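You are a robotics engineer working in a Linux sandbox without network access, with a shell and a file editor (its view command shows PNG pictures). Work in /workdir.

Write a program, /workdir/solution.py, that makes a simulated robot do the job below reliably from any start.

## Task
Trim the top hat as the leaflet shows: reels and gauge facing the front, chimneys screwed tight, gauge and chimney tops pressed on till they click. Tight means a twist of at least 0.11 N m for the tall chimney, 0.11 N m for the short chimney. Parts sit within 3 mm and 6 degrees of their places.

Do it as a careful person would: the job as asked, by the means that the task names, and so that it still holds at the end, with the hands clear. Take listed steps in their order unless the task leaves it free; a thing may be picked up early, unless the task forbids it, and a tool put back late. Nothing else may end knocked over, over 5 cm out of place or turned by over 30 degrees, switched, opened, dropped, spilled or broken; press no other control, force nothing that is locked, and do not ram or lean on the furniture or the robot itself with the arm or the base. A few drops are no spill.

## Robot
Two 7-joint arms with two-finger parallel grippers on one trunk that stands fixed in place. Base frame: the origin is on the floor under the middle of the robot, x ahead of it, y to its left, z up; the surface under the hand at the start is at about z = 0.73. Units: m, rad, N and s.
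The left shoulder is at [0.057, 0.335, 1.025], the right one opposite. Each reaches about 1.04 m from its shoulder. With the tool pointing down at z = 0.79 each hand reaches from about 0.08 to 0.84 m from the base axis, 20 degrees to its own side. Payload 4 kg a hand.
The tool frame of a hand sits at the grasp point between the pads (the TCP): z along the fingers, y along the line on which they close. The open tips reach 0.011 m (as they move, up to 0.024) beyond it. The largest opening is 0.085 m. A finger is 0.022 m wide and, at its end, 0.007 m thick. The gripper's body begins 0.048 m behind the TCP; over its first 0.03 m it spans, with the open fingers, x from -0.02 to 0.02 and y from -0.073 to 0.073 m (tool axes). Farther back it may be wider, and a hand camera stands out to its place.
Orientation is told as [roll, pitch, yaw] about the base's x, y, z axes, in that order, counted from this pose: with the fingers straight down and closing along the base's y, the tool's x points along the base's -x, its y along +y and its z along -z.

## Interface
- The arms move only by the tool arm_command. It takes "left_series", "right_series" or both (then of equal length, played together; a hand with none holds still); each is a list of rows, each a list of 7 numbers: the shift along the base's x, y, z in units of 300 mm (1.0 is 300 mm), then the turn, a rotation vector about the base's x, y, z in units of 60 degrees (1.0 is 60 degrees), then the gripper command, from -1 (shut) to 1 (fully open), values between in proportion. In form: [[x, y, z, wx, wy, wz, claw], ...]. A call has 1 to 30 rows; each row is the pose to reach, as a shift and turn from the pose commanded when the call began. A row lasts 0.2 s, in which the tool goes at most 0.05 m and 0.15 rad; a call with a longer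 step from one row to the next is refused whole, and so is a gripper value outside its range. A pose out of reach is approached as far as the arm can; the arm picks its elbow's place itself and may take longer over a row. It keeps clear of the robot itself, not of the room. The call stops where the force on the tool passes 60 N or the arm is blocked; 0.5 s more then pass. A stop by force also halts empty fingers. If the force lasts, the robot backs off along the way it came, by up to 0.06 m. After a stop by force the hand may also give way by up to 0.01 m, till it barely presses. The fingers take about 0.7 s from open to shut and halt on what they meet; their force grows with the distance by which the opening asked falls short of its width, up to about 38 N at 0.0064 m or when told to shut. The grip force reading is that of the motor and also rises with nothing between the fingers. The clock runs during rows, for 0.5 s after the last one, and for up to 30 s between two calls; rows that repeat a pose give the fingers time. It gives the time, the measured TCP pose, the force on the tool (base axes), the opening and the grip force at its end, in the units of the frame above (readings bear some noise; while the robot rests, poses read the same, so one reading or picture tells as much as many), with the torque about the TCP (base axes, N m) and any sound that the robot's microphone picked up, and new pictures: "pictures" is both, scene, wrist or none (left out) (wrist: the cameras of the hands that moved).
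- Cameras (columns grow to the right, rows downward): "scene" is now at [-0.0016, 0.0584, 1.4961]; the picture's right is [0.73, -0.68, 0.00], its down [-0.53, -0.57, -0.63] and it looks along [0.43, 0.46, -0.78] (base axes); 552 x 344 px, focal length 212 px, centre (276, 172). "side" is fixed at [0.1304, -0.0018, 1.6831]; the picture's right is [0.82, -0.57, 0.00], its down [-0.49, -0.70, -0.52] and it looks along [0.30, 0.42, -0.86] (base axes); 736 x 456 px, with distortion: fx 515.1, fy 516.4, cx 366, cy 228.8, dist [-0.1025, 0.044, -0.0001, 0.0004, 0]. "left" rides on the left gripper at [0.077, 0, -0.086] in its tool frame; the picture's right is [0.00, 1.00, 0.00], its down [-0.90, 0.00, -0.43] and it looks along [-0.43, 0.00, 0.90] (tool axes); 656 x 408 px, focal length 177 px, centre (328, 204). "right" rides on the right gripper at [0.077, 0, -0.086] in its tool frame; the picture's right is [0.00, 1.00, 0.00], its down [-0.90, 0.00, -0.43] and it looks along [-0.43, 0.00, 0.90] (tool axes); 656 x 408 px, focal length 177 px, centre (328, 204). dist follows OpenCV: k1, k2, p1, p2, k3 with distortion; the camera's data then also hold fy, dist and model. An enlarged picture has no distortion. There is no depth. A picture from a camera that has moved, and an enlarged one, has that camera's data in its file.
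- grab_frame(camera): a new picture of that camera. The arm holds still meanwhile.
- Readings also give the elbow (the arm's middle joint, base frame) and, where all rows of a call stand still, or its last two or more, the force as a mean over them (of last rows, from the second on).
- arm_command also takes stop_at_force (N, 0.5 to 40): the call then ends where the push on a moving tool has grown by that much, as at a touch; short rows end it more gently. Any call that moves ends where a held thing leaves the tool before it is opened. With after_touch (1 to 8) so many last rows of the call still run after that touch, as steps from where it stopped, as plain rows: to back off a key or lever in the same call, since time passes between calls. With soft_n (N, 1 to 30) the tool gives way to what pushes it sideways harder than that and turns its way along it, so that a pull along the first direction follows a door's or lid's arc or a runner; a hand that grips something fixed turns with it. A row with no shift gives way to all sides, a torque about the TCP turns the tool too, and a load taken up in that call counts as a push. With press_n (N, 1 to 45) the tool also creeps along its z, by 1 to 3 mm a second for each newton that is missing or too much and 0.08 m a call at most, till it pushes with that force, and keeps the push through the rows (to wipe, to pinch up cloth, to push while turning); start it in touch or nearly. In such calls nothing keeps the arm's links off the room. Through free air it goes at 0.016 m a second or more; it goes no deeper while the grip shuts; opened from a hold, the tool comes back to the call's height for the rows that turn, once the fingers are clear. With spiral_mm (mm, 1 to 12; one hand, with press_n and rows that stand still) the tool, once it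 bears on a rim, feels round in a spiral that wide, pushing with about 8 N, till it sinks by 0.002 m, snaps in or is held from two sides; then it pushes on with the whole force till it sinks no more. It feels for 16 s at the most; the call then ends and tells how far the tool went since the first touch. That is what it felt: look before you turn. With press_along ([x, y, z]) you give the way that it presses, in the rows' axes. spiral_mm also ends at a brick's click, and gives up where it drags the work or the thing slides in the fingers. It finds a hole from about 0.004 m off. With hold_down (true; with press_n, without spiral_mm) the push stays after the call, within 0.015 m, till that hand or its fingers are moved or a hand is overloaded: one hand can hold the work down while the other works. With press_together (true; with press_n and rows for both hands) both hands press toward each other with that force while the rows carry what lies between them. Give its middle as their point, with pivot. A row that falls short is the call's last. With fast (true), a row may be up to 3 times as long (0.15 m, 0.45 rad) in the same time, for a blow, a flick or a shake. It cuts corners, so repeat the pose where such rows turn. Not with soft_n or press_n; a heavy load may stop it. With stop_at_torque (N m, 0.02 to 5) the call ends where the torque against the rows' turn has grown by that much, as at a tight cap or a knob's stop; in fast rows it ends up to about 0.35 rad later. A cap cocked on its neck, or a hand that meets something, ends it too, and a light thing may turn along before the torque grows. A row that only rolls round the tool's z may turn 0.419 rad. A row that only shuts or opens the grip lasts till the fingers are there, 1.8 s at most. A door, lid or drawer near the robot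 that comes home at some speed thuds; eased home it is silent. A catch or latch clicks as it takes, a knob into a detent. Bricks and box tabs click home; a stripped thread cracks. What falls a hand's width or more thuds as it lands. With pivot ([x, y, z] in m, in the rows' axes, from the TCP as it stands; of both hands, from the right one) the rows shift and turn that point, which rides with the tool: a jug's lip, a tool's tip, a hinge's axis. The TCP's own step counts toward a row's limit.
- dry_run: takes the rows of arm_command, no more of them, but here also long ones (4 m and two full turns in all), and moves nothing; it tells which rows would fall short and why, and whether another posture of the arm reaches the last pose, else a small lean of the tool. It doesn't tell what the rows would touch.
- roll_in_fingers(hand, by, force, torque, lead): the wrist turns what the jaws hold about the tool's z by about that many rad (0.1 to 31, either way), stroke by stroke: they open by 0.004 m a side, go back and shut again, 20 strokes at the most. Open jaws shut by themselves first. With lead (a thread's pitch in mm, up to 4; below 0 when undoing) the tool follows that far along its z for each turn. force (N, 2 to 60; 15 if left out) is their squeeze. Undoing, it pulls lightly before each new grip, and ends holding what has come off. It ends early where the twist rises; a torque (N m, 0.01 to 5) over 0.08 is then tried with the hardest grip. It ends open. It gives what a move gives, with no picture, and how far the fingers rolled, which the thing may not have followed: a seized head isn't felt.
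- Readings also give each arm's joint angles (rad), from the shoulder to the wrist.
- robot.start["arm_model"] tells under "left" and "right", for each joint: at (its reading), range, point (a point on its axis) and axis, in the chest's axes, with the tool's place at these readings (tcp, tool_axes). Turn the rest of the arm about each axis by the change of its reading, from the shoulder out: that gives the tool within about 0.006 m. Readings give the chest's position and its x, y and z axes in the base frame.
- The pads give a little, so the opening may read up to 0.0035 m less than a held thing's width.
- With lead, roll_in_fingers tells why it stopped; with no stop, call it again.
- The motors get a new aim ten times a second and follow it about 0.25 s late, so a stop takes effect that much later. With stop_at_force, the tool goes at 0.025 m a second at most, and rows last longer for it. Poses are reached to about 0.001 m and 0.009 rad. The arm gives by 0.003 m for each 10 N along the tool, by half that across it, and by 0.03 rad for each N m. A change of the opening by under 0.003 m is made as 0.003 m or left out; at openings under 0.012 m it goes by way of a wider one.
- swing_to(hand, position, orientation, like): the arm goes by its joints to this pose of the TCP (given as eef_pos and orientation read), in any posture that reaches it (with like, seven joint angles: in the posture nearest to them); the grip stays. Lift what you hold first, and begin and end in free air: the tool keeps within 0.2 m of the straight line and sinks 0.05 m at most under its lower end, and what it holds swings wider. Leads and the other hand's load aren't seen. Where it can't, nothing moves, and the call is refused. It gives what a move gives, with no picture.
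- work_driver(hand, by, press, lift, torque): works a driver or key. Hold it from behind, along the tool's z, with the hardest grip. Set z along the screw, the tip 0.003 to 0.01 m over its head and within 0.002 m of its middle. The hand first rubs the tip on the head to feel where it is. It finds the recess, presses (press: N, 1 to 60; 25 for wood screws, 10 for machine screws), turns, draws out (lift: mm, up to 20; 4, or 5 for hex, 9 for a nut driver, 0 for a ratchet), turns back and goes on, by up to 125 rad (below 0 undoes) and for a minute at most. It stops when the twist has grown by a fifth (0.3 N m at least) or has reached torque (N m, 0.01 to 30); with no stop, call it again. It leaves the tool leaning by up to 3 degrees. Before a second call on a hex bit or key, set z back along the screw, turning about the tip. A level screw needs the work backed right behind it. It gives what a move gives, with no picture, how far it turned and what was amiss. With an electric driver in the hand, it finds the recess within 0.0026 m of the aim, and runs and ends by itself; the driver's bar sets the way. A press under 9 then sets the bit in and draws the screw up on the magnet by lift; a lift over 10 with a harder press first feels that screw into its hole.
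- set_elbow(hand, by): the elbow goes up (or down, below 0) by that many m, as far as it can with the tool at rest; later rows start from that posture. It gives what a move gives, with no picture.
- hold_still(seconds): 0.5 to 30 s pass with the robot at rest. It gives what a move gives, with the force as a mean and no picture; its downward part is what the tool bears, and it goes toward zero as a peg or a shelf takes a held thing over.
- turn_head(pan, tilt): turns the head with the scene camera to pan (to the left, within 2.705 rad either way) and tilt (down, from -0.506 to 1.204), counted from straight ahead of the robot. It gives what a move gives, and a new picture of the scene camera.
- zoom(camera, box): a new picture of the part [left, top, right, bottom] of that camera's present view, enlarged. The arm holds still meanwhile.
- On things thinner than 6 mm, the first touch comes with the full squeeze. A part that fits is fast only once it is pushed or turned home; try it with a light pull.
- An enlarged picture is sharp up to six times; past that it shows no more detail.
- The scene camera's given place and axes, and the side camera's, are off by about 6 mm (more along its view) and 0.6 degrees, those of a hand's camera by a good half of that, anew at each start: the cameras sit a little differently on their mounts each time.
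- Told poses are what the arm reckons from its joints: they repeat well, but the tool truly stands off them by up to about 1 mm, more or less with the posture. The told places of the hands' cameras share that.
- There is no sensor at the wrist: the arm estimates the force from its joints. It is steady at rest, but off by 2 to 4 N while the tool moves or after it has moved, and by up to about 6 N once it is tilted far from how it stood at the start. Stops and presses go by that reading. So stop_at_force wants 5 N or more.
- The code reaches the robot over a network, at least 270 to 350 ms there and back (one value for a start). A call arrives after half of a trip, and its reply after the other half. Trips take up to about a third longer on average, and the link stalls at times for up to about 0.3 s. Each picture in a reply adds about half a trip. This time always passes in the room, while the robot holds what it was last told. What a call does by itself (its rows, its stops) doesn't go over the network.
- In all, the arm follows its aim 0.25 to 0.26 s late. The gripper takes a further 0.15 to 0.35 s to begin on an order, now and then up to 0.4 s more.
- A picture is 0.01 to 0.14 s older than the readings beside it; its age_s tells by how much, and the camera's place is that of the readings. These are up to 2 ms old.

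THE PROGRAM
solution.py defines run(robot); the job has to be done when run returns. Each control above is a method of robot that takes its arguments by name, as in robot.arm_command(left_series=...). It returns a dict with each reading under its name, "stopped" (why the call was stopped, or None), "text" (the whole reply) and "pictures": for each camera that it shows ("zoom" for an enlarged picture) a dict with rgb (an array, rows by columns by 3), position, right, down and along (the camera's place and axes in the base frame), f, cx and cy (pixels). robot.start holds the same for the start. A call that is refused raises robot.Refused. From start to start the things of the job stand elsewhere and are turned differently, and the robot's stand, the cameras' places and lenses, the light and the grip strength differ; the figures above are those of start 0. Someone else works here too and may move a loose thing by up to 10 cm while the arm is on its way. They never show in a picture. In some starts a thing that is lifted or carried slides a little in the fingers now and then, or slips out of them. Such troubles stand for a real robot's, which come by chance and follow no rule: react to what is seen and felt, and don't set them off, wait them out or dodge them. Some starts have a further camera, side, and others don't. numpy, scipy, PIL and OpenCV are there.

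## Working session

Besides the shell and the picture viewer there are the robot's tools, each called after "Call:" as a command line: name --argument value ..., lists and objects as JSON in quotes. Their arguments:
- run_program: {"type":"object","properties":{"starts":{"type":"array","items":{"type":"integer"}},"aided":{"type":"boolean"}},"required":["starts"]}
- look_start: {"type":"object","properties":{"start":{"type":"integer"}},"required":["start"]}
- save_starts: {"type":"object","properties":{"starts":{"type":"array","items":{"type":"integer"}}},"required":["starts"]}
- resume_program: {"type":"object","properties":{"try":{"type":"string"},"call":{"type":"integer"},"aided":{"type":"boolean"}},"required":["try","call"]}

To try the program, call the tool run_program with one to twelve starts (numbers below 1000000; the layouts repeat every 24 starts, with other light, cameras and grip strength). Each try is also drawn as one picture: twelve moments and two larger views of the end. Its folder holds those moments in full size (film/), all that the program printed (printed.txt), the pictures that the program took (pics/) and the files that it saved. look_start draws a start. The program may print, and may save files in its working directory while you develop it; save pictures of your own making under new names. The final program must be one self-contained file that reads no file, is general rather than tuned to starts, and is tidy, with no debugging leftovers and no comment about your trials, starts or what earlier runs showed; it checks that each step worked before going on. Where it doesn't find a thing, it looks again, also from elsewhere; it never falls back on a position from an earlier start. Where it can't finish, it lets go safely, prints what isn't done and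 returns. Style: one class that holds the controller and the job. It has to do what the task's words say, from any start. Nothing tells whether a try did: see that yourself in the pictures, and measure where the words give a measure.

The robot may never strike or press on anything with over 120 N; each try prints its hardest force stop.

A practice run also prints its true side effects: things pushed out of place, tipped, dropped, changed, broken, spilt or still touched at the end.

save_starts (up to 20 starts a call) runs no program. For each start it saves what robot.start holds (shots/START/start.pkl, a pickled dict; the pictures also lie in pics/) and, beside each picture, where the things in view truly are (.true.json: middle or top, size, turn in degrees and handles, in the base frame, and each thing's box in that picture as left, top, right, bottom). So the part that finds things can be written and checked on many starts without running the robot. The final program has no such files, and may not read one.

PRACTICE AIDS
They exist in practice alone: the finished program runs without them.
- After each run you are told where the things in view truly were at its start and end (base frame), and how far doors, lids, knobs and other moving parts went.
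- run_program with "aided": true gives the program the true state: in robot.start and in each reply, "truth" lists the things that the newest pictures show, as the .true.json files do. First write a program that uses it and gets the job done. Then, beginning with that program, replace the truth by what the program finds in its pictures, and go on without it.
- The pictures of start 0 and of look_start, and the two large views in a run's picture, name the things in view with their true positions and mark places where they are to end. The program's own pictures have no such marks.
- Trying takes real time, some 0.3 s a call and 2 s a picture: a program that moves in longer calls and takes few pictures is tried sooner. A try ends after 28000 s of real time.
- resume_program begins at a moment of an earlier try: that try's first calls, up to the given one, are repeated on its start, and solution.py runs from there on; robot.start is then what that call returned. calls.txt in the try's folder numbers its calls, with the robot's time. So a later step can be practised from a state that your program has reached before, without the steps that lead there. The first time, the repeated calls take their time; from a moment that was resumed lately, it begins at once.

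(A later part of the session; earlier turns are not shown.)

```bash
cd /workdir; cat src/s4_motion.py src/s5_see.py
```

```text
# ---------------------------------------------------------------- arm and hand

UPPER_ARM, FOREARM, WRIST = 0.4208, 0.3143, 0.3095
SHORTEST, LONGEST, SWIVEL = 0.26, 0.727, 45 * DEG
SHOULDERS = {"left": np.array([0.06, 0.33, 1.025]), "right": np.array([0.06, -0.33, 1.025])}
SIDES = {"left": 1, "right": -1}
PARKED = [-1.95, 0.5, -1.95, 1.73, 0.45, 1.62, 0.0]
CAMERA = shift(0.077, 0, -0.086) @ turn(Y * -25.5 * DEG) @ turn(Z * 90 * DEG)
HAND_BODY = [box((-30, 30), (-42, 42), (-100, -80)), box((-56, -30), (-17, 17), (-117, -81)),
             rod(45, -380, -100, None), box((30, 97), (-21, 21), (-120, -80)), box((30, 85), (-45, 45), (-200, -145))]


@functools.cache
def hand_solids(width):
    """Fingers and palm in the tool's frame, at an opening in whole mm."""
    half, tip = width / 2, np.interp(width, (28, 50, 76, 85), (24, 21.4, 14.5, 11))
    out, back = (np.interp(width, (0, 27, 85), values) for values in ((63, 67, 71), (-62, -70, -88)))
    sideways = turn(unit(X + Y + Z) * 120 * DEG)
    finger = [box((-11, 11), (half, half + 7), (tip - 37.5, tip)),
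              box((-7.5, 7.5), (half + 7, half + 13), (tip - 38, tip - 6)),
              slab([(half + 2, tip - 38), (half + 28, tip - 38), (half + 31, tip - 48), (out, back + 5),
                    (out - 6, back - 10), (30, -95), (12, -70)], -14, 14, None, sideways),
              slab([(half + 8, tip - 45), (half + 20, tip - 45), (20, -85), (8, -75)], -19.5, 19.5, None, sideways)]
    return [*finger, *placed(finger, at(0, 0, 0, 180)), box((-20, 20), (-25, 25), (-80, -48))]


@functools.cache
def hand_points(width, spacing):
    solids = hand_solids(width)
    return np.concatenate([skin(solids[0:2] + solids[4:6], spacing), skin(solids[2:4] + solids[6:], 2 * spacing),
                           skin(HAND_BODY, 0.022)])


@functools.cache
def hand_corners(width):
    return np.concatenate([apply(s.frame, [(*corner, z) for corner in s.corners for z in s.z])
                           for s in hand_solids(width) + HAND_BODY if not s.round])


def elbow_circle(hand, poses):
    """The wrist, and the middle and the upward and outward radii of the circle on which the elbow can lie."""
    wrist = poses[..., :3, 3] - WRIST * poses[..., :3, 2] - SHOULDERS[hand]
    stretch = np.linalg.norm(wrist, axis=-1, keepdims=True)
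    out = wrist / stretch
    along = np.minimum((UPPER_ARM ** 2 + stretch ** 2 - FOREARM ** 2) / (2 * stretch), UPPER_ARM)
    up = unit(Z - out * out[..., 2:]) * np.sqrt(UPPER_ARM ** 2 - along ** 2)
    return wrist, out * along, up, np.cross(up, out) * SIDES[hand]


def arm_state(hand, poses):
    """Stretch (shoulder to wrist), wrist bend and spin of the hand for tool poses, with the elbow swung out."""
    axis, side = poses[..., :3, 2], poses[..., :3, 0]
    wrist, middle, up, aside = elbow_circle(hand, poses)
    forearm = unit(wrist - middle - up * np.cos(SWIVEL) - aside * np.sin(SWIVEL))
    cosine = np.sum(forearm * axis, -1)
    outward = unit(forearm - axis * cosine[..., None])
    spin = np.arctan2(np.sum(np.cross(outward, side) * axis, -1), np.sum(outward * side, -1))
    return np.linalg.norm(wrist, axis=-1), np.arccos(np.clip(cosine, -1, 1)), spin


def strain(hand, poses, leeway=0.0):
    """How awkward tool poses are for the arm; infinite where it can't take them. Plans keep the leeway in hand."""
    stretch, bend, spin = arm_state(hand, poses)
    lean = np.arccos(np.clip(-poses[..., 2, 2], -1, 1))
    wrist = poses[..., :3, 3] - WRIST * poses[..., :3, 2]
    spare = [(LONGEST - stretch) / 0.004, (stretch - SHORTEST) / 0.012, (bend - 0.45) / 0.08, (1.95 - bend) / 0.08,
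             (2.55 - abs(spin)) / 0.2, (63 * DEG - lean) / 0.1, (np.hypot(wrist[..., 0], wrist[..., 1]) - 0.2) / 0.01,
             (wrist[..., 0] - 0.08) / 0.015]
    cost = ((lean / 45 / DEG) ** 2 + (np.maximum(stretch - 0.69, 0) / 0.04) ** 2
            + (np.maximum(0.32 - stretch, 0) / 0.06) ** 2 + (spin / 3) ** 4 + 2 * np.maximum(-poses[..., 2, 0], 0))
    return np.where(np.min(spare, 0) > -leeway, cost, np.inf)


def within_reach(hand, pose):
    """The pose, shifted level toward or away from the shoulder as far as the arm needs."""
    wrist = pose[:3, 3] - WRIST * pose[:3, 2] - SHOULDERS[hand]
    level = wrist * (1, 1, 0)
    length = np.clip(np.linalg.norm(wrist), SHORTEST + MM, LONGEST - MM)
    return shift(unit(level) * np.sqrt(max(length ** 2 - wrist[2] ** 2, 0)) - level) @ pose


def toward_arm(hand, point, angle=0.0):
    """The level direction from a point to the hand's shoulder, turned by an angle."""
    return apply(turn(Z * angle), unit((SHOULDERS[hand] - point) * (1, 1, 0)))


def with_spin(hand, pose, spin):
    return pose @ turn(Z * (spin - arm_state(hand, pose)[2]))


def arc(hand, start, end, spin):
    """Poses from start to end on which wrist, tool axis and spin all change evenly."""
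    wrists = [pose[:3, 3] - WRIST * pose[:3, 2] for pose in (start, end)]
    normal = np.cross(start[:3, 2], end[:3, 2])
    swing = unit(normal) * np.arctan2(np.linalg.norm(normal), start[:3, 2] @ end[:3, 2])
    last_spin = arm_state(hand, end)[2]
    extent = np.linalg.norm(wrists[1] - wrists[0]) + WRIST * np.linalg.norm(swing)
    poses = []
    for share in np.linspace(0, 1, int(max(extent / 0.02, abs(last_spin - spin) / 0.2)) + 2):
        pose = turn(swing * share) @ start
        pose[:3, 3] = wrists[0] + (wrists[1] - wrists[0]) * share + WRIST * pose[:3, 2]
        poses.append(with_spin(hand, within_reach(hand, pose), spin + (last_spin - spin) * share))
    return poses


def paced(poses, speed, rate):
    """Poses 0.2 s apart along a path, at most at that speed and turning rate, easing in and out."""
    steps = [difference(a, b) for a, b in zip(poses, poses[1:])]
    cost = np.cumsum([0] + [max(np.linalg.norm(d) / speed, np.linalg.norm(w) / rate, 1e-9) / 0.2
                            for d, w in steps])
    count = int(np.ceil(cost[-1] + 1)) if cost[-1] > 0.5 else 1
    weights = np.ones(count)
    weights[[0, -1]] = 0.5
    rows = []
    for mark in np.cumsum(weights) / weights.sum() * cost[-1]:
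        i = min(np.searchsorted(cost, mark), len(cost) - 1)
        rows.append(between(poses[i - 1], poses[i], (mark - cost[i - 1]) / (cost[i] - cost[i - 1])))
    return rows


def leaning(lean, azimuth, yaw):
    """A tool orientation whose wrist leans toward the azimuth."""
    return turn(lean * np.array([-np.sin(azimuth), np.cos(azimuth), 0])) @ turn(Z * yaw) @ FINGERS_DOWN


ATTITUDES = np.array([leaning(lean * DEG, azimuth * DEG, yaw * DEG) for lean in range(0, 61, 10)
                      for azimuth in (range(0, 360, 20) if lean else [0]) for yaw in range(0, 360, 20)])


# ---------------------------------------------------------------- pictures

REACHES = (6, 4, 2.5, 1.5, 1.5)


def camera_pose(picture):
    pose = shift(picture["position"])
    pose[:3, :3] = Rotation.from_matrix(np.column_stack([picture[k] for k in ("right", "down", "along")])).as_matrix()
    return pose


def make_view(picture, camera, screens=()):
    """A picture with its camera's pose and the fields that searches read, blank where the screens stand."""
    rgb = picture["rgb"]
    view = Record(rgb=rgb, camera=camera, f=picture["f"], centre=np.array([picture["cx"], picture["cy"]]) - 0.5,
                  size=np.array(rgb.shape[1::-1]), screens=screens, smaller={})
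    smooth = cv2.GaussianBlur(np.log(rgb.astype(np.float32) + 30), (0, 0), 0.9)
    gx, gy = (cv2.Sobel(smooth, cv2.CV_32F, *order, scale=1 / 8) for order in ((1, 0), (0, 1)))
    xx, yy, xy = (np.sum(product, 2) for product in (gx * gx, gy * gy, gx * gy))
    view.noise = max(float(np.percentile(xx + yy, 40)), 2e-5)
    view.gradient = np.dstack([xx - yy, 2 * xy, xx + yy])
    for solid in screens:
        hull = cv2.convexHull(np.int32(project(view, surface(solid, 0.02)) + 0.5))
        cv2.fillConvexPoly(view.gradient, hull, (0, 0, 0))
        cv2.polylines(view.gradient, [hull], True, (0, 0, 0), int(view.f / 90) + 4)
    view.grain = view.gradient[..., :2] / (view.gradient[..., 2:] + 12 * view.noise)
    return view


def reduced(view, point, pixel):
    """The view, made smaller till a pixel covers about that length at the point."""
    factor = round(2 * pixel * view.f / np.linalg.norm(point - view.camera[:3, 3])) / 2
    if factor <= 1:
        return view
    if factor not in view.smaller:
        cx, cy = (view.centre + 0.5) / factor
        rgb = cv2.resize(view.rgb, None, fx=1 / factor, fy=1 / factor, interpolation=cv2.INTER_AREA)
        view.smaller[factor] = make_view(dict(rgb=rgb, f=view.f / factor, cx=cx, cy=cy), view.camera, view.screens)
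    return view.smaller[factor]


def project(view, points, camera=None):
    camera = view.camera if camera is None else camera
    q = (points - camera[:3, 3]) @ camera[:3, :3]
    return view.centre + view.f * q[..., :2] / np.maximum(q[..., 2:], 1e-3)


def inside(view, pixels, border=3):
    return np.all((pixels > border) & (pixels < view.size - 1 - border), -1)


def in_sight(view, points, screens, margin=0.15 * MM):
    return inside(view, project(view, points)) & ~hidden([*screens, *view.screens], points, view.camera[:3, 3], margin)


def sample(field, pixels):
    grid = pixels.astype(np.float32).reshape(-1, pixels.shape[-2], 2)
    return cv2.remap(field, grid, None, cv2.INTER_LINEAR).reshape(*pixels.shape[:-1], -1)


def seen_edges(view, solids, pose, pitch, screens=()):
    """Visible edge points about `pitch` pixels apart, their pixels and the edges' normals there."""
    eye, solids = view.camera[:3, 3], placed(solids, pose)
    spacing = pitch * np.linalg.norm(solids[-1].middle - eye) / view.f
    points, directions = edges(solids, eye, spacing, [*view.screens, *screens])
    pixels = project(view, points)
    tangent = unit(project(view, points + directions * 1e-4) - pixels)
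    return points, pixels, tangent[:, ::-1] * (1, -1)


def doubled(normals):
    return np.column_stack([normals[:, 0] ** 2 - normals[:, 1] ** 2, 2 * normals[:, 0] * normals[:, 1]])


def match_edges(view, pixels, normals, reach):
    """For each edge point the offset along its normal of the picture's likeliest edge, and its quality."""
    steps = np.arange(-int(2 * reach) - 2, int(2 * reach) + 3)
    g = sample(view.gradient, pixels[:, None] + steps[:, None] * normals[:, None])
    aligned = np.sum(g[..., :2] * doubled(normals)[:, None], -1)
    strength = np.sqrt(np.maximum(aligned + g[..., 2], 0))
    before, here, after = strength[:, :-2], strength[:, 1:-1], strength[:, 2:]
    quality = np.maximum(aligned / (g[..., 2] + 12 * view.noise), 0)[:, 1:-1] ** 2
    quality *= (here >= before) & (here > after)
    best = np.argmax(quality * here ** 0.3 * np.exp(-0.5 * (steps[1:-1] / reach) ** 2), 1)
    rows = np.arange(len(best))
    a, b, c = before[rows, best], here[rows, best], after[rows, best]
    return steps[1:-1][best] + np.clip(0.5 * (a - c) / (a - 2 * b + c - 1e-12), -0.5, 0.5), quality[rows, best]


def fit_edges(views, solids, model, spread, screens=(), reaches=REACHES):
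    """Finds the parameters with which the solids' edges lie on the pictures' edges.

    model(parameters) gives the solids' pose and each view's camera; `spread` is how far each
    parameter is likely to be from zero. Returns the parameters and the share of edges that fit.
    """
    spread, x = np.array(spread), np.zeros(len(spread))
    share = 0.0
    for reach in reaches:
        pose, cameras = model(x * spread)
        matches = []
        for k, camera in enumerate(cameras):
            view = Record(**{**vars(views[k]), "camera": camera})
            points, pixels, normals = seen_edges(view, solids, pose, 4, screens)
            keep = inside(view, pixels, 2 * reach + 3)
            keep[keep] = view.gradient[np.int32(pixels[keep, 1]), np.int32(pixels[keep, 0]), 2] > 0
            if keep.sum() >= 12:
                offset, quality = match_edges(view, pixels[keep], normals[keep], reach)
                goal = pixels[keep] + offset[:, None] * normals[keep]
                matches.append((k, apply(inverse(pose), points[keep]), goal, normals[keep], quality))
        if not matches:
            return x * spread, 0.0
        quality = np.concatenate([match[-1] for match in matches])

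        def misfit(x):
            pose, cameras = model(x * spread)
            return np.concatenate([np.sum((project(views[k], apply(pose, points), cameras[k]) - goal) * normals, 1)
                                   for k, points, goal, normals, _ in matches])

        error = misfit(x)
        slope = np.column_stack([(misfit(x + 1e-3 * e) - error) * 1e3 for e in np.eye(len(x))])
        step = np.zeros(len(x))
        for _ in range(6):
            weight = 0.15 * quality / (1 + ((error + slope @ step) / (0.6 * reach)) ** 2) ** 2
            step = -np.linalg.solve(slope.T @ (slope * weight[:, None]) + np.eye(len(x)),
                                    slope.T @ (weight * error) + x)
        x = x + step
        share = np.mean(np.sqrt(quality) * np.exp(-0.5 * (misfit(x) / 1.3) ** 2))
    return x * spread, share


def fit_pose(views, solids, pose, spread, screens=(), reaches=REACHES):
    """Refines a pose; `spread` is the doubt about its shift and its turn. Views may disagree by a little."""
    views = [reduced(view, apply(pose, solids[-1].middle), 0.45 * MM) for view in views]

    def model(x):
        slips = np.reshape(x[6:], (-1, 2)) if len(views) > 1 else [(0, 0)]
        return nudge(pose, x[:6]), [view.camera @ shift(*slip, 0) for view, slip in zip(views, slips)]

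    spread = [*spread, *[0.6 * MM] * (2 * len(views) * (len(views) > 1))]
    step, share = fit_edges(views, solids, model, spread, screens, reaches)
    return nudge(pose, step[:6]), share


def grid(radius, step, axis=Z):
    """Offsets that fill a square across the axis."""
    marks = np.arange(-int(radius / step), int(radius / step) + 1) * step
    return np.stack(np.meshgrid(marks, marks), -1).reshape(-1, 2) @ np.eye(3)[axis == 0]


def search(views, solids, poses, offsets, step, screens=()):
    """How well the pictures' grain runs along the solids' edges, for each pose shifted by each offset."""
    total, count = np.zeros((2, len(poses), len(offsets)))
    for view in views:
        view = reduced(view, apply(poses[0], solids[-1].middle), step / 1.7)
        moves = np.float32(offsets @ view.camera[:3, :3])[:, None]
        for k, pose in enumerate(poses):
            points, _, normals = seen_edges(view, solids, pose, 3, screens)
            if len(points):
                q = np.float32(apply(inverse(view.camera), points)) + moves
                pixels = q[..., :2] * (view.f / np.maximum(q[..., 2:], 1e-3)) + np.float32(view.centre)
                total[k] += sample(view.grain, pixels).reshape(len(offsets), -1) @ np.float32(doubled(normals)).ravel()
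                count[k] += inside(view, pixels, 0).sum(1)
    return total / (count + 0.25 * count.max() + 10)


def turned(pose, point, swing, solids, step, axis=Z):
    """The pose turned about a point by up to `swing` either way, in turns that move the solids by a step."""
    arm = max(np.linalg.norm(np.cross(apply(pose, s.middle) - point, axis)) + 0.7 * s.size for s in solids)
    count = int(swing * arm / (1.5 * step) + 0.5)
    return [turn(axis * swing * k / max(count, 1), point) @ pose for k in range(-count, count + 1)]


def track(views, solids, poses, radius, step, spread, screens=(), axis=Z):
    """Searches round the poses, then fits; returns the best pose and the share of edges that fit."""
    offsets = grid(radius, step, axis)
    scores = search(views, solids, poses, offsets, step, screens) - 0.03 * np.linalg.norm(offsets, axis=1) / radius
    which, where = np.unravel_index(np.argmax(scores), scores.shape)
    return fit_pose(views, solids, shift(offsets[where]) @ poses[which], spread, screens)


def imprint(view, kind, pose):
    """Where a picture shows a part's edges and markings, in the part's frame, and the grain there.

    None if too little of the part shows.
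    """
    view, solids = reduced(view, apply(pose, kind.mark), 0.5 * MM), placed(kind.solids, pose)
    rims, pixels, normals = seen_edges(view, kind.solids, pose, 3 if kind is BAND else 1)
    keep = in_sight(view, rims, (), -1.5 * MM)
    if keep.sum() < 100:
        return None
    rims, normals = rims[keep], normals[keep]
    offset, quality = match_edges(view, pixels[keep], normals, 2.5)
    depth = apply(inverse(view.camera), rims)[:, 2]
    rims += ((offset * depth / view.f)[:, None] * normals) @ view.camera[:3, :2].T
    faces = skin(solids, (1.2 if kind is BAND else 0.6) * MM)
    faces = faces[in_sight(view, faces, solids) & in_sight(view, faces, (), -1.5 * MM)]
    faces = faces[np.unique(np.round(project(view, faces)), axis=0, return_index=True)[1]]
    grain = sample(view.grain, project(view, faces)[:, None])[:, 0]
    best = np.argsort(-np.linalg.norm(grain, axis=1))[:min(500, len(faces) // 2)]
    return Record(points=apply(inverse(pose), np.vstack([rims, faces[best]])),
                  grain=np.vstack([doubled(normals) * quality[:, None], grain[best]]))


def follow(view, kind, marks, known, pivot):
    """The pose to which a held part has slid or swivelled between the pads, by where its imprint fits."""
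    view = reduced(view, apply(known, kind.mark), 0.5 * MM)

    def fits(pose, offsets):
        pixels = project(view, apply(pose, marks.points) + offsets[:, None])
        return sample(view.grain, pixels).reshape(len(offsets), -1) @ marks.grain.ravel() / np.sum(marks.grain ** 2)

    pose, still = known, np.zeros((1, 3))
    for radius, step, swing in ((14 * MM, 0.7 * MM, (6 if kind is BAND else 25) * DEG), (MM, 0.2 * MM, 1.5 * DEG)):
        offsets, options = grid(radius, step, Y), turned(pose, pivot, swing, kind.solids, step, Y)
        merit = np.array([fits(option, offsets) - 0.2 * np.linalg.norm(difference(pose, option)[1]) for option in options])
        which, where = np.unravel_index(np.argmax(merit - 8 * np.linalg.norm(offsets, axis=1)), merit.shape)
        pose = shift(offsets[where]) @ options[which]
    slide = np.linalg.norm(apply(pose, kind.mark) - apply(known, kind.mark))
    return pose if fits(pose, still) > max(fits(known, still) + min(0.08 + 15 * slide, 0.2), 0.42) else known
```

```bash
cd /workdir; cat src/s6_find.py; cat dev/log.py; cat dev/mock.py
```

```text
# ---------------------------------------------------------------- finding things, and ways to move them

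# Rounds of looking: places of the camera, and the spots it takes pictures of (mm on the board).
SURVEY = [([(170, -150), (420, -30), (300, 230)], [(130, -110), (370, -110), (190, 90), (400, 90), (290, 250)]),
          ([(-200, -120), (-300, 70)], [(-320, 0)])]
# Patches of the table that are searched one by one for what is still missing then.
PATCHES = [(290, -150), (60, -160), (310, 240), (420, 0), (230, 30), (-160, -150), (-380, -120), (-320, 200),
           (520, -130), (520, 200), (0, 60), (330, 420), (-520, 60), (-330, 400)]
TABLE_TOP = box((-590, 590), (-215, 450), (-100, 100))
HEADROOM = box((-2000, 2000), (-2000, 2000), (0, 865))
HUES = {"red reel": 2, "yellow reel": 48, "green reel": 115, "blue reel": 224, "purple reel": 297}
LYING_FLAT = np.array([4 * MM, 4 * MM, 0.2 * MM, 0.1 * DEG, 0.1 * DEG, 3 * DEG])
LYING_ANYHOW = np.array([4 * MM, 4 * MM, 1.5 * MM, 4 * DEG, 4 * DEG, 4 * DEG])
SEATED = np.array([1.5 * MM, 1.5 * MM, 0.5 * MM, 1.5 * DEG, 1.5 * DEG, 3 * DEG])


def likely_hats(views):
    """The poses at which wide pictures show the outline of a hat best."""
    solids = [rod(140, 0, 5, "felt", rims="top"), HAT.solids[1]]
    offsets, found = grid(0.05, 0.008), []
    for x, y in itertools.product(np.arange(0.25, 1.1, 0.1), np.arange(-0.8, 0.9, 0.1)):
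        pose = flat_pose(x, y, BOARD_TOP)
        scores = search(views, solids, [pose], offsets, 0.008)[0]
        found.append((scores.max(), shift(offsets[scores.argmax()]) @ pose))
    poses = []
    for score, pose in sorted(found, key=lambda pair: -pair[0]):
        if score > 0.18 and all(np.linalg.norm(pose[:3, 3] - other[:3, 3]) > 0.08 for other in poses):
            poses.append(pose)
    return poses[:2]


def band_sightings(views, spots, screens):
    """Where the band may lie near the spots: (share of edges that fit, shape, pose, False)."""
    offsets, found = grid(0.04, 0.004), []
    for tile in np.concatenate([spot + grid(0.16, 0.08) for spot in spots]):
        scores = search(views, BAND.solids[:1], [shift(tile)], offsets, 0.004, screens)[0]
        found.append((scores.max(), shift(tile + offsets[scores.argmax()])))
    score, pose = max(found, key=lambda pair: pair[0])
    if score < 0.15:
        return []
    pose, _ = fit_pose(views, BAND.solids[:1], pose, LYING_FLAT, screens)
    poses = [pose @ at(0, 0, 0, yaw) for yaw in np.arange(0, 360, 1.5)]
    scores = search(views, BAND.solids[1:], poses, grid(2 * MM, 2 * MM), 2 * MM, placed(BAND.solids[:1], pose))
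    pose, share = fit_pose(views, BAND.solids, poses[scores.max(1).argmax()], LYING_FLAT, screens)
    return [(share, BAND, levelled(pose, BOARD_TOP), False)]


def peaks(points, scores, least, most):
    """The points with the highest scores, 2 cm apart at least."""
    spots, scores = [], scores.copy()
    while len(spots) < most and scores.max() > least:
        spots.append(points[scores.argmax()])
        scores[np.linalg.norm(points - spots[-1], axis=1) < 0.02] = -np.inf
    return spots


def busy_spots(views, points, known, most):
    """The points over which the pictures show edges that run every way and belong to nothing known."""
    total, count = np.zeros((2, len(points)))
    over = points + 0.014 * Z
    for view in views:
        shown = in_sight(view, over, known)
        if not shown.any():
            continue
        middle = np.median(over[shown], 0)
        view = reduced(view, middle, MM)
        grain, scale = view.grain.copy(), view.f / np.linalg.norm(middle - view.camera[:3, 3])
        pixels = project(view, edges(known, view.camera[:3, 3], 2 * MM)[0])
        for pixel in pixels[inside(view, pixels, 0)]:
            cv2.circle(grain, np.int32(pixel + 0.5).tolist(), 3, (0, 0), -1)
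        grain *= np.linalg.norm(grain, axis=2, keepdims=True)
        busy = (cv2.GaussianBlur(np.linalg.norm(grain, axis=2), (0, 0), 8 * MM * scale)
                - np.linalg.norm(cv2.GaussianBlur(grain, (0, 0), 8 * MM * scale), axis=2))
        total += shown * np.sqrt(np.maximum(sample(busy, project(view, over)[:, None])[:, 0, 0], 0))
        count += shown
    return peaks(points, total / (count + 0.3), 0.12, most)


def gleam(view, points):
    """By how much a picture is whiter at the points than anywhere on a ring of a ball's size round them."""
    white = cv2.GaussianBlur(np.log(view.rgb.min(2) + np.float32(30)), (0, 0), 2)
    ring = circle(12 * MM, 0, 6 * MM)[0] @ view.camera[:3, :3].T
    values = sample(white, project(view, points[:, None] + np.vstack([np.zeros(3), ring])))[..., 0]
    return values[:, 0] - values[:, 1:].max(1)


def gleaming_spots(views, points, known, most):
    over = points + 0.023 * Z
    scores = [np.clip(gleam(view, over), 0, 0.2) * in_sight(view, over, known, -2 * MM) for view in views]
    return peaks(points, np.sum(scores, 0), 0.05, most)


def tint(views, points, screens, normals=None, palest=256):
    """The median chroma at points of a surface, as a complex number whose angle is the hue; 0 if unseen."""
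    colours = []
    for view in views:
        shown = in_sight(view, points, screens, -1.5 * MM)
        if normals is not None:
            shown &= np.sum(unit(view.camera[:3, 3] - points) * normals, 1) > 0.25
        pixels = sample(view.rgb, project(view, points)[:, None])[shown, 0]
        colours += list(pixels[pixels.min(1) < palest])
    if len(colours) < 5:
        return 0j
    chroma = np.log(np.array(colours) + 10.0) @ np.exp(2j * np.pi / 3 * np.arange(3))
    return complex(np.median(chroma.real), np.median(chroma.imag))


def reel_name(views, pose, screens):
    """The name of the reel at a pose, after the colour of its thread; None if that isn't to be seen."""
    points = np.concatenate([circle(13 * MM, z * MM, 3 * MM)[0] for z in (10, 14, 18, 22)])
    chroma = tint(views, apply(pose, points), screens + placed(REEL.solids[::2], pose),
                  unit(points * (1, 1, 0)) @ pose[:3, :3].T)
    if abs(chroma) > 0.2:
        return min(HUES, key=lambda name: abs(wrap(np.angle(chroma) - HUES[name] * DEG)))


def stem_found(views, pose, screens):
    """The pose of a lying gauge, turned about its dial till the stem lies where the pictures show one."""
    pose, _ = fit_pose(views, GAUGE.solids[2:], pose, LYING_ANYHOW, screens)
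    poses = [turn(Z * angle * DEG, apply(pose, DIAL[:3, 3])) @ pose for angle in range(0, 360, 3)]
    scores = search(views, GAUGE.solids[:2], poses, grid(MM, MM), MM, screens + placed(GAUGE.solids[2:], pose))
    return poses[scores.max(1).argmax()]


def face_forward(views, pose, screens):
    """The gauge's pose, turned about if that puts its pale face, not its brass back, where the model has it."""
    disc = apply(DIAL, circle(9 * MM, 7 * MM, 2 * MM)[0])
    poses = [pose, pose @ at(0, 0, 0, 180)]
    return min(poses, key=lambda side: abs(tint(views, apply(side, disc), screens, -side[:3, 1])) or 0.55)


def evidence(views, kind, pose, share, screens):
    """How sure it is that a part is there, by the share of its edges that fit and by its looks.

    The ball mirrors what is round it, so its outline is faint; its white highlight gives it away.
    """
    if kind is not BALL and kind is not CONE:
        return share
    core = apply(pose, kind.mark + 0.6 * (kind.points - kind.mark))
    chroma = tint(views, core, screens, palest=170)
    if kind is CONE:
        return share * (abs(chroma) > 0.25 and 33 * DEG < np.angle(chroma) < 70 * DEG)
    gleams = [gleam(view, core).max() for view in views if in_sight(view, core, screens).mean() > 0.7]
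    return (share + 0.25) * (bool(gleams) and np.median(gleams) > 0.04 and abs(chroma) < 0.45)


def views_of(views, point):
    """From each place of the camera the picture that shows a point best."""
    views = [view for view in views if inside(view, project(view, point), 25)]
    views = sorted(views, key=lambda view: -np.max(abs(project(view, point) / view.size - 0.5)))
    return list({view.camera[:3, 3].round(2).tobytes(): view for view in views}.values())


def part_sightings(views, kinds, spot, lying, screens):
    """The best fits of the kinds at a spot: (evidence, shape, pose, whether in a holder)."""
    screens = [solid for solid in screens if np.linalg.norm(solid.middle - spot) < solid.size + 0.15]
    views = [view for view in views_of(views, spot + 0.014 * Z) if in_sight(view, spot[None] + 0.014 * Z, screens)[0]]
    offsets, found = grid(0.022 if lying else 0.016, 0.002), []
    for kind in kinds if views else ():
        ways = [(rest, kind.solids) for rest in kind.rests if (tilt(rest) > DEG) == lying]
        if kind.holder and not lying:
            ways = [(np.eye(4), kind.holder.solids + kind.solids)]
        for rest, solids in ways:
            count = 1 if kind.fold > 2 and not lying else 48 if kind is PLATE else 24
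            poses = [shift(spot) @ at(0, 0, 0, 360 * k / count) @ rest for k in range(count)]
            scores = search(views, solids, poses, offsets, 0.002, screens)
            scores[:, np.linalg.norm(offsets, axis=1) > 0.01] *= kind is not BALL
            which, where = np.unravel_index(scores.argmax(), scores.shape)
            found.append((scores.max(), kind, solids, shift(offsets[where]) @ poses[which]))
    sightings = []
    for score, kind, solids, pose in sorted(found, key=lambda entry: -entry[0])[:3]:
        if score > 0.15 or kind is BALL:
            spread = LYING_ANYHOW * (1, 1, 2, 1, 1, 1.5) if lying or kind is PLATE else LYING_FLAT * (1, 1, 1, 1, 1, 3)
            pose = stem_found(views, pose, screens) if lying and kind is GAUGE else pose
            pose, share = fit_pose(views, solids, pose, spread, screens)
            pose = face_forward(views, pose, screens) if kind is GAUGE else pose
            shown = max(in_sight(view, apply(pose, kind.points), screens).mean() for view in views)
            share = evidence(views, kind, pose, share, screens) * min(2 * shown, 1)
            share -= 0.1 * (len(views) < 2) + 0.08 * (lying and kind is BALL)
            sightings.append((share, kind, pose, solids is not kind.solids))
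    return sightings


def best_first(sightings):
    return sorted(sightings, key=lambda sighting: -sighting[0])


def first_clear(options, slack_of):
    """The first option with slack to spare, or else the one that lacks least; and its slack."""
    best = (None, -np.inf)
    for option in options:
        best = max(best, (option, slack_of(option)), key=lambda pair: pair[1])
        if best[1] >= 0:
            break
    return best


def cheapest_chain(cost, penalty=5.0, most=3):
    """The cheapest moves (from, to, hold) from node 0 to node 1, given each hold's cost at each node."""
    to_go = np.where(np.arange(len(cost)) == 1, 0.0, np.inf)
    levels = []
    for _ in range(most if len(cost) > 2 else 1):
        arrive = cost + to_go[:, None]
        ends, leave = arrive.argmin(0), cost + arrive.min(0)
        holds, to_go = leave.argmin(1), leave.min(1) + penalty
        levels.append((ends, holds, to_go[0]))
        to_go[:2] = np.inf
    count = int(np.argmin([level[2] for level in levels]))
    if np.isinf(levels[count][2]):
        return []
    chain, node = [], 0
    for ends, holds, _ in levels[count::-1]:
        chain.append((node, ends[holds[node]], holds[node]))
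        node = chain[-1][1]
    return chain




# ================================================================ dev logging
import pickle, time, re
def pack(view):
    d={k:v for k,v in vars(view).items() if k in('camera','f','centre','screens')}
    d['png']=cv2.imencode('.png',view.rgb)[1]; return d
class Dev(HatTrimmer):
    def __init__(s,robot):
        super().__init__(robot); s.T=list(robot.start.get('truth') or []); s.n=0; s.ncall=0; s.fresh=[]; s.t0=time.time()
    def say(s,*a): print('[%d|%.0f]'%(s.ncall,s.reply['time']),*a,file=open('log.txt','a'))
    def call(s,name,**a):
        s.ncall+=1; r=super().call(name,**a)
        if r.get('truth') is not None and name in('zoom','grab_frame'):
            s.fresh=list(r['truth']); names={t['name'] for t in s.fresh}
            s.T=s.fresh+[t for t in s.T if t['name'] not in names or ('feather' in t['name'] and not any(np.linalg.norm(np.subtract(t['centre'],o['centre']))<.02 for o in s.fresh))]
        extra=[l for l in r['text'].split('\n') if re.search('heard|reach',l,re.I)]
        if name=='swing_to': s.say('swing',s.hand,np.round(r[s.hand+'_joint angles'],2),'psi %.0f'%(s.swivel()/DEG))
        if name=='roll_in_fingers': s.tw.append('%.2f%s'%(r.get('fingers rolled',9),'!' if r['stopped'] else ''))
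        elif r.get('stopped') or extra:
            s.say('   ',name,'stopped:',r.get('stopped'),'F',np.round(r.get(s.hand+'_wrist_force',0),1),extra or '')
        return r
    def picture(s,points,margin):
        v=super().picture(points,margin); s.n+=1
        pickle.dump(dict(view=pack(v),tool=s.tool(),hand=s.hand,width=s.width(),mount=s.mount[s.hand],truth=s.fresh,allT=s.T,call=s.ncall,
             by=[f.name for f in __import__('traceback').extract_stack()][::-1][1:6],on_hat=list(s.on_hat),
             things={k:(t.pose,t.entry) for k,t in s.things.items()},held=s.held and dict(vars(s.held))),open('v%03d.pkl'%s.n,'wb'))
        return v
    def vs(s,name):
        t=s.things.get(name); return versus(s.T,name,t.shape,t.pose) if t and s.T else ''
    def calibrate(s):
        m=s.mount[s.hand]; super().calibrate(); d,w=difference(m,s.mount[s.hand])
        s.say('calibrated',s.hand,s.calibrated,np.round(d*1e3,1),np.round(w/DEG,2),s.vs('hat'))
    def find_hat(s):
        super().find_hat(); s.say('hat',s.vs('hat'))
    def locate(s,name,view,*a,**k):
        n0=len(SHARES); before=s.things[name].pose; ok=super().locate(name,view,*a,**k); d,w=difference(before,s.things[name].pose)
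        s.say('  locate v%d'%s.n,name,ok,*['%.2f'%x for x in SHARES[n0:]],'moved',np.round(d*1e3,1),'%.1f'%(np.linalg.norm(w)/DEG),'err',s.vs(name)); return ok
    def look_in_hand(s):
        n0=s.n; h=s.held; before=h.pose; ref=not h.imprint; super().look_in_hand(); k=s.things[h.name].shape; m=shift(k.mark); P=s.tool()@h.pose
        c=centre_of(h.name,k,P); t=true_of(s.fresh,h.name,c)
        s.say('  %s v%d'%('BLIND' if n0==s.n else 'ref' if ref else 'inhand',s.n),'' if before is h.pose else 'SLID %s'%np.round(np.r_[difference(before@m,h.pose@m)][[0,2,4]]/(MM,MM,DEG),1),t and 'true-est tool %s tilt %d/%.0f'%(np.round((t['centre']-c)@s.tool()[:3,:3]*1e3,1),t['tilt'],tilt(P)/DEG))
    def plan(s,name):
        t0=time.time(); m=super().plan(name); lean=lambda T:np.arccos(min(1,-T[2,2]))/DEG; P=s.things[name].pose@m.grasp
        s.say('PLAN',name,m.hand,'lean %.0f/%.0f'%(lean(P),lean(m.goal)),'w %.1f'%(m.width*1e3),'' if m.place is LEAFLET[name] else '(stop)','%.1fs'%(time.time()-t0)); return m
    def grip(s,opening):
        w=super().grip(opening)
        if not opening and not getattr(s,'tw',0): s.say('  grip %.1f'%(w*1e3))
        return w
    def put(s,place,goal):
        super().put(place,goal); s.say('  put: above goal',np.round((s.tool()@s.held.pose-s.where(place))[:3,3]*1e3,1))
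    def seating(s,name):
        r=super().seating(name); s.say('  seating v%d'%s.n,name,r[1],*['%.2f'%x for x in SHARES[-3:]],s.seated(name)); return r
    def seated(s,name):
        h=true_of(s.T,'hat'); 
        if h is None or name not in s.things: return ''
        H=flat_pose(*h['centre'][:2],BOARD_TOP,h['yaw']*DEG); t=true_of(s.T,name,s.things[name].pose[:3,3])
        return t and 'TRUE in hat %s foot %.0f yaw %.0f tilt %d'%(np.round(apply(inverse(H),t['centre'])*1e3).astype(int),(t['foot_top_z'][0]-BOARD_TOP)*1e3,wrap((t['yaw']-h['yaw'])*DEG)/DEG,t['tilt'])
    def press(s,name):
        s.save(); s.say('PRESS',name)
        try: super().press(name)
        finally: s.say('  pressed lean %.0f'%(np.arccos(min(1,-s.tool()[2,2]))/DEG),s.snapped)
    def save(s):
        d={k:v for k,v in vars(s).items() if k not in('robot','reply','things','mistakes','t0','lens')}
        d['things']={k:(t.pose,t.entry) for k,t in s.things.items()}; d['lens']={h:{k:v for k,v in l.items() if k!='truth'} for h,l in s.lens.items()}
        d['where_']=list(s.reply['left_eef_pos'])+list(s.reply['right_eef_pos']); pickle.dump(d,open('state_%d_%d.pkl'%(s.ncall,s.reply['time']*10),'wb'))
    def bring(s,name): s.tw=[]; s.save(); s.say('BRING',name); super().bring(name)
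    def screw(s,name):
        s.save(); s.say('SCREW',name); s.tw=[0]
        try: super().screw(name)
        finally: s.say('  twists',*s.tw,'lean %.0f'%(np.arccos(min(1,-s.tool()[2,2]))/DEG),s.seated(name),'hat',true_of(s.T,'hat') and true_of(s.T,'hat')['yaw'])
    def drag(s,name,move,pose,mark): super().drag(name,move,pose,mark); s.say('  dragged',name,s.vs(name),'to goal',np.round(np.r_[difference(s.things[name].pose,pose)][[0,1,5]]/(MM,MM,DEG),1))
    def slide_hat(s,pose,name): s.save(); s.say('SLIDE',name); super().slide_hat(pose,name); s.say('  hat',s.vs('hat'))
    def fit(s,name):
        if name not in s.done: super().fit(name)
    def get_ready(s):
        if 'board' not in s.things: super().get_ready()
    def find_card(s):
        super().find_card(); r=inverse(s.things['hat'].pose)@s.things['leaflet'].pose; s.say('card v%d %.2f'%(s.n,LAST[0]),np.round(r[:2,3]*1e3),'%.1f'%(heading(r)/DEG))
    def look_over(s,spots,eyes,height,margin):
        n=s.n; r=super().look_over(spots,eyes,height,margin); s.say('round' if height>0.27 else 'close',n+1,s.n,s.hand,np.round(apply(inverse(s.things['board'].pose),spots[0])*1e3)[:2],s.missing()[:5]); return r
    def accept(s,views,sight,least):
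        old=set(s.things); super().accept(views,sight,least)
        for k in s.things:
            if k not in old: s.things[k].share=max(x[0] for x in sight if x[2] is s.things[k].pose)
    def survey(s,names):
        try: HatTrimmer.survey(s,names)
        finally:
            ok=[]
            for k,v in s.things.items():
                if k in names:
                    c=centre_of(k,v.shape,v.pose); t=true_of(s.T,k,c); sh=getattr(v,'share',0)
                    if t is None or np.linalg.norm(c-t['centre'])>0.003 or abs(tilt(v.pose)/DEG-t['tilt'])>4 or (v.shape.fold<=2 and abs(wrap((heading(v.pose)-t['yaw']*DEG)*v.shape.fold))>12*DEG): s.say('  found',k,s.vs(k),'%.2f'%sh)
                    else: ok.append('%s %.2f'%(k[:3]+k[-1],sh))
            s.say('  ok',*ok,'missing',s.missing())
_init=Trouble.__init__
def _loud(self,*a):
    _init(self,*a)
    if DEV and a[0]!='too many tries':
        DEV[0].say('TROUBLE',*a); COUNT[0]+=1
        if COUNT[0]>PATIENCE: raise Quit(a[0])
class Quit(Exception): pass
COUNT=[0]; PATIENCE=7; RESUME=None
def restored(robot,path,cls=None):
    s=object.__new__(cls or Dev); d=pickle.load(open(path,'rb')); kinds={**KIT,'hat':HAT,'board':BOARD,'leaflet':CARD}
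    d.setdefault('snapped',False); d.setdefault('done',[n for n in d['on_hat'][1:] if not LEAFLET[n].joint or n in d['tight']])
    vars(s).update(d); s.things={k:Record(shape=kinds[k],pose=p,entry=e) for k,(p,e) in d['things'].items()}
    s.robot,s.reply,s.mistakes,s.t0=robot,robot.start,[],time.time(); return s
Trouble.__init__=_loud; DEV=[]
LAST=[0]; SHARES=[]
_fit_edges=fit_edges
def fit_edges(*a,**k):
    r=_fit_edges(*a,**k); LAST[0]=r[1]; SHARES.append(r[1]); return r
def state_for(robot):
    import glob,os
    now=robot.start['time']; T=[t for t in robot.start.get('truth') or [] if t['name']=='felt top hat']
    F=[f for f in glob.glob('/workdir/runs/*/state_*_*.pkl') if abs(int(f[:-4].split('_')[-1])-now*10)<8]
    def score(f):
        d=pickle.load(open(f,'rb'))
        if 'where_' in d: return (np.linalg.norm(np.subtract(d['where_'],robot.start['left_eef_pos']+robot.start['right_eef_pos']))>0.002,-os.path.getmtime(f))
        return (0.5+(T and np.linalg.norm(d['things']['hat'][0][:2,3]-T[0]['centre'][:2])>0.01),-os.path.getmtime(f))
    f=min(F,key=score); print('resumed from',f,now); return restored(robot,f)
def run(robot):
    DEV.append(state_for(robot) if robot.start['time']>1 else Dev(robot))
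    try: DEV[0].run()
    except (Trouble,Quit) as e: print('FAILED',e)
    print('real %.0f s, sim %.0f s, pictures %d'%(time.time()-DEV[0].t0,DEV[0].reply['time'],DEV[0].n))
exec(open('/workdir/dev/lib.py').read()); exec(open('/workdir/dev/truth.py').read())
class R:
    class Refused(Exception): pass
CARDAT={0:(1,185),1:(-8,185),2:(3,176),3:(14,194),4:(-16,189),5:(13,186),6:(9,170),7:(-6,179),8:(7,176),9:(-54,192),10:(-25,200),11:(8,185)}
def from_truth(t,kind,name):
    c=np.array(t['centre'])
    if t['tilt']<15:
        p=flat_pose(*c[:2],t['foot_top_z'][0] if t['tilt']<1 else 0.739,t['yaw']*DEG)
        return p@at(0,14.8)@at(0,0,0,BYAW) if name=='band' else p
    rest=min(kind.rests,key=lambda r:abs(tilt(r)/DEG-t['tilt']))
    return flat_pose(*c[:2],0.73 if c[2]<0.745 and name=='cone' else 0.739,t['yaw']*DEG+YAW)@rest
class Mock(HatTrimmer):
    def __init__(s,n):
        r=R(); r.start=pickle.load(open(f'shots/{n}/start.pkl','rb')); super().__init__(r); s.reply=dict(r.start); s.clock=0; s.pics=0; s.log=[]; s.n=n
        s.T=[]
        for f in glob.glob(f'shots/{n}/pics/*.true.json'):
            T=json.load(open(f)); T=T if isinstance(T,list) else T['things']
            s.T+=[t for t in T if not any(t['centre']==o['centre'] for o in s.T)]
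        s.want=0; s.first=True
    def call(s,name,**a):
        s.reply['stopped']=None
        if name=='arm_command':
            rows=np.array(a[s.hand+'_series']); T0=s.tool(); prev=T0
            for r in rows:
                T=nudge(T0,np.r_[r[:3]*0.3,r[3:6]*60*DEG]); d,w=difference(prev,T); prev=T
                assert np.linalg.norm(d)<0.05 and np.linalg.norm(w)<0.15,(d,w)
                st=arm_state(s.hand,T)
                if s.things and (st[0]>0.733 or st[0]<0.24 or st[1]>2.1 or abs(st[2])>2.95) and not(s.log and s.log[-1][0]=='!'): s.log.append('!reach%s'%np.round(st,3))
            s.clock+=0.2*len(rows)+0.85
            s.reply[s.hand+'_eef_pos']=T[:3,3]; s.reply[s.hand+'_orientation']=Rotation.from_matrix((T@FINGERS_DOWN)[:3,:3]).as_euler('xyz')
            s.reply[s.hand+'_gripper_width']=s.opening[s.hand] or s.want
            j=[0]*7; j[6]=arm_state(s.hand,T)[2]*(1 if s.hand=='left' else -1); j[1]=1; s.reply[s.hand+'_joint angles']=j; s.reply['text']='click'
        return s.reply
    def swivel(s): return SWIVEL
    def well_posed(s): return True
    def working_pose(s):
        t0=time.time(); p=super().working_pose(); d,w=difference(s.home,p); s.log.append('hat %.0f %.0f %.0fs'%(np.linalg.norm(d)*1e3,w[2]/DEG,time.time()-t0)); return p
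    def picture(s,*a): s.pics+=1; return Record()
    def locate(s,*a,**k): return True
    def look_in_hand(s): s.pics+=1
    def take_hold(s,name,hand,grasp,width): s.want=width; return super().take_hold(name,hand,grasp,width)
    def roll_tight(s,tool,sweep): return True
    def press(s,name):
        s.snapped=True; super().press(name); s.log.append('press:%s %.0f'%(s.hand[0],np.arccos(min(1,-s.tool()[2,2]))/DEG))
    def check(s,name):
        s.on_hat.append(name); s.pics+=1
        if LEAFLET[name].joint=='screw': s.things[name].pose=raised(s.things[name].pose,THREAD)
        if name==STOP: raise SystemExit
    def get_ready(s):
        t=true_of(s.T,'hat'); H=flat_pose(*t['centre'][:2],BOARD_TOP,t['yaw']*DEG); top=apply(H,0.09*Z)
        s.use(s.nearest_hand(top)); s.view_from(top+0.12*toward_arm(s.hand,top)+0.3*Z,top)
        s.note('hat',HAT,H); s.note('board',BOARD,H); s.note('leaflet',CARD,H@at(*CARDAT.get(s.n,(0,185)),-9))
        s.calibrated=[h for h in SHOULDERS if h==s.hand or np.linalg.norm(H[:2,3]-SHOULDERS[h][:2])<0.87]
        F=[t for t in s.T if 'feather' in t['name']]
        for name,p in LEAFLET.items():
            t=F.pop() if 'feather' in name else true_of(s.T,name)
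            s.note(name,p.shape,from_truth(t,p.shape,name))
            if p.shape.holder and t['tilt']<5:
                s.things[name].entry=p.shape.holder.solids[0].z[1]; s.note(s.missing(p.shape.holder)[0],p.shape.holder,s.things[name].pose)
        if 'gauge holder' not in s.things: s.note('gauge holder',LOW_HOLDER,H@at(180,120))
    def travel(s,goal,*b):
        t0=time.time(); super().travel(goal,*b)
        if time.time()-t0>2: s.log.append('travel %.0fs'%(time.time()-t0))
    def plan(s,name):
        t0=time.time(); m=super().plan(name); lean=lambda T:np.arccos(min(1,-T[2,2]))/DEG; P=s.things[name].pose@m.grasp
        s.log.append('%s:%s %.0f/%.0f%s%s%s'%(name[:3]+name[-1],m.hand[0],lean(P),lean(m.goal),'v'*bool(min(P[2,0],m.goal[2,0])<-0.1),'' if m.place is LEAFLET[name] else '(stop w%.0f)'%(m.width*1e3),' %.0fs'%(time.time()-t0) if time.time()-t0>1.5 else '')); return m
    def strokes(s,name):
        t0=time.time(); r=super().strokes(name); s.log.append('screw:%s %.0f sw%.0f %.0fs'%(r[0][0],np.arccos(min(1,-r[1][2,2]))/DEG,r[3]/DEG,time.time()-t0)); return r
YAW=0; BYAW=0; STOP=None
def mock(n):
    m=Mock(n); t0=time.time()
    try: m.trim(); m.park()
    except Trouble as e: m.log.append('FAIL '+str(e))
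    except SystemExit: pass
    print(n,'cpu %.0f sim %.0f pics %d'%(time.time()-t0,m.clock,m.pics),', '.join(m.log),flush=True)
if __name__=='__main__':
  if sys.argv[1]=='band':
    STOP='band'
    for n in map(int,sys.argv[2:]):
        for BYAW in (0,90,180,270): mock(n)
  else:
    for n in map(int,sys.argv[1:]): mock(n)
```

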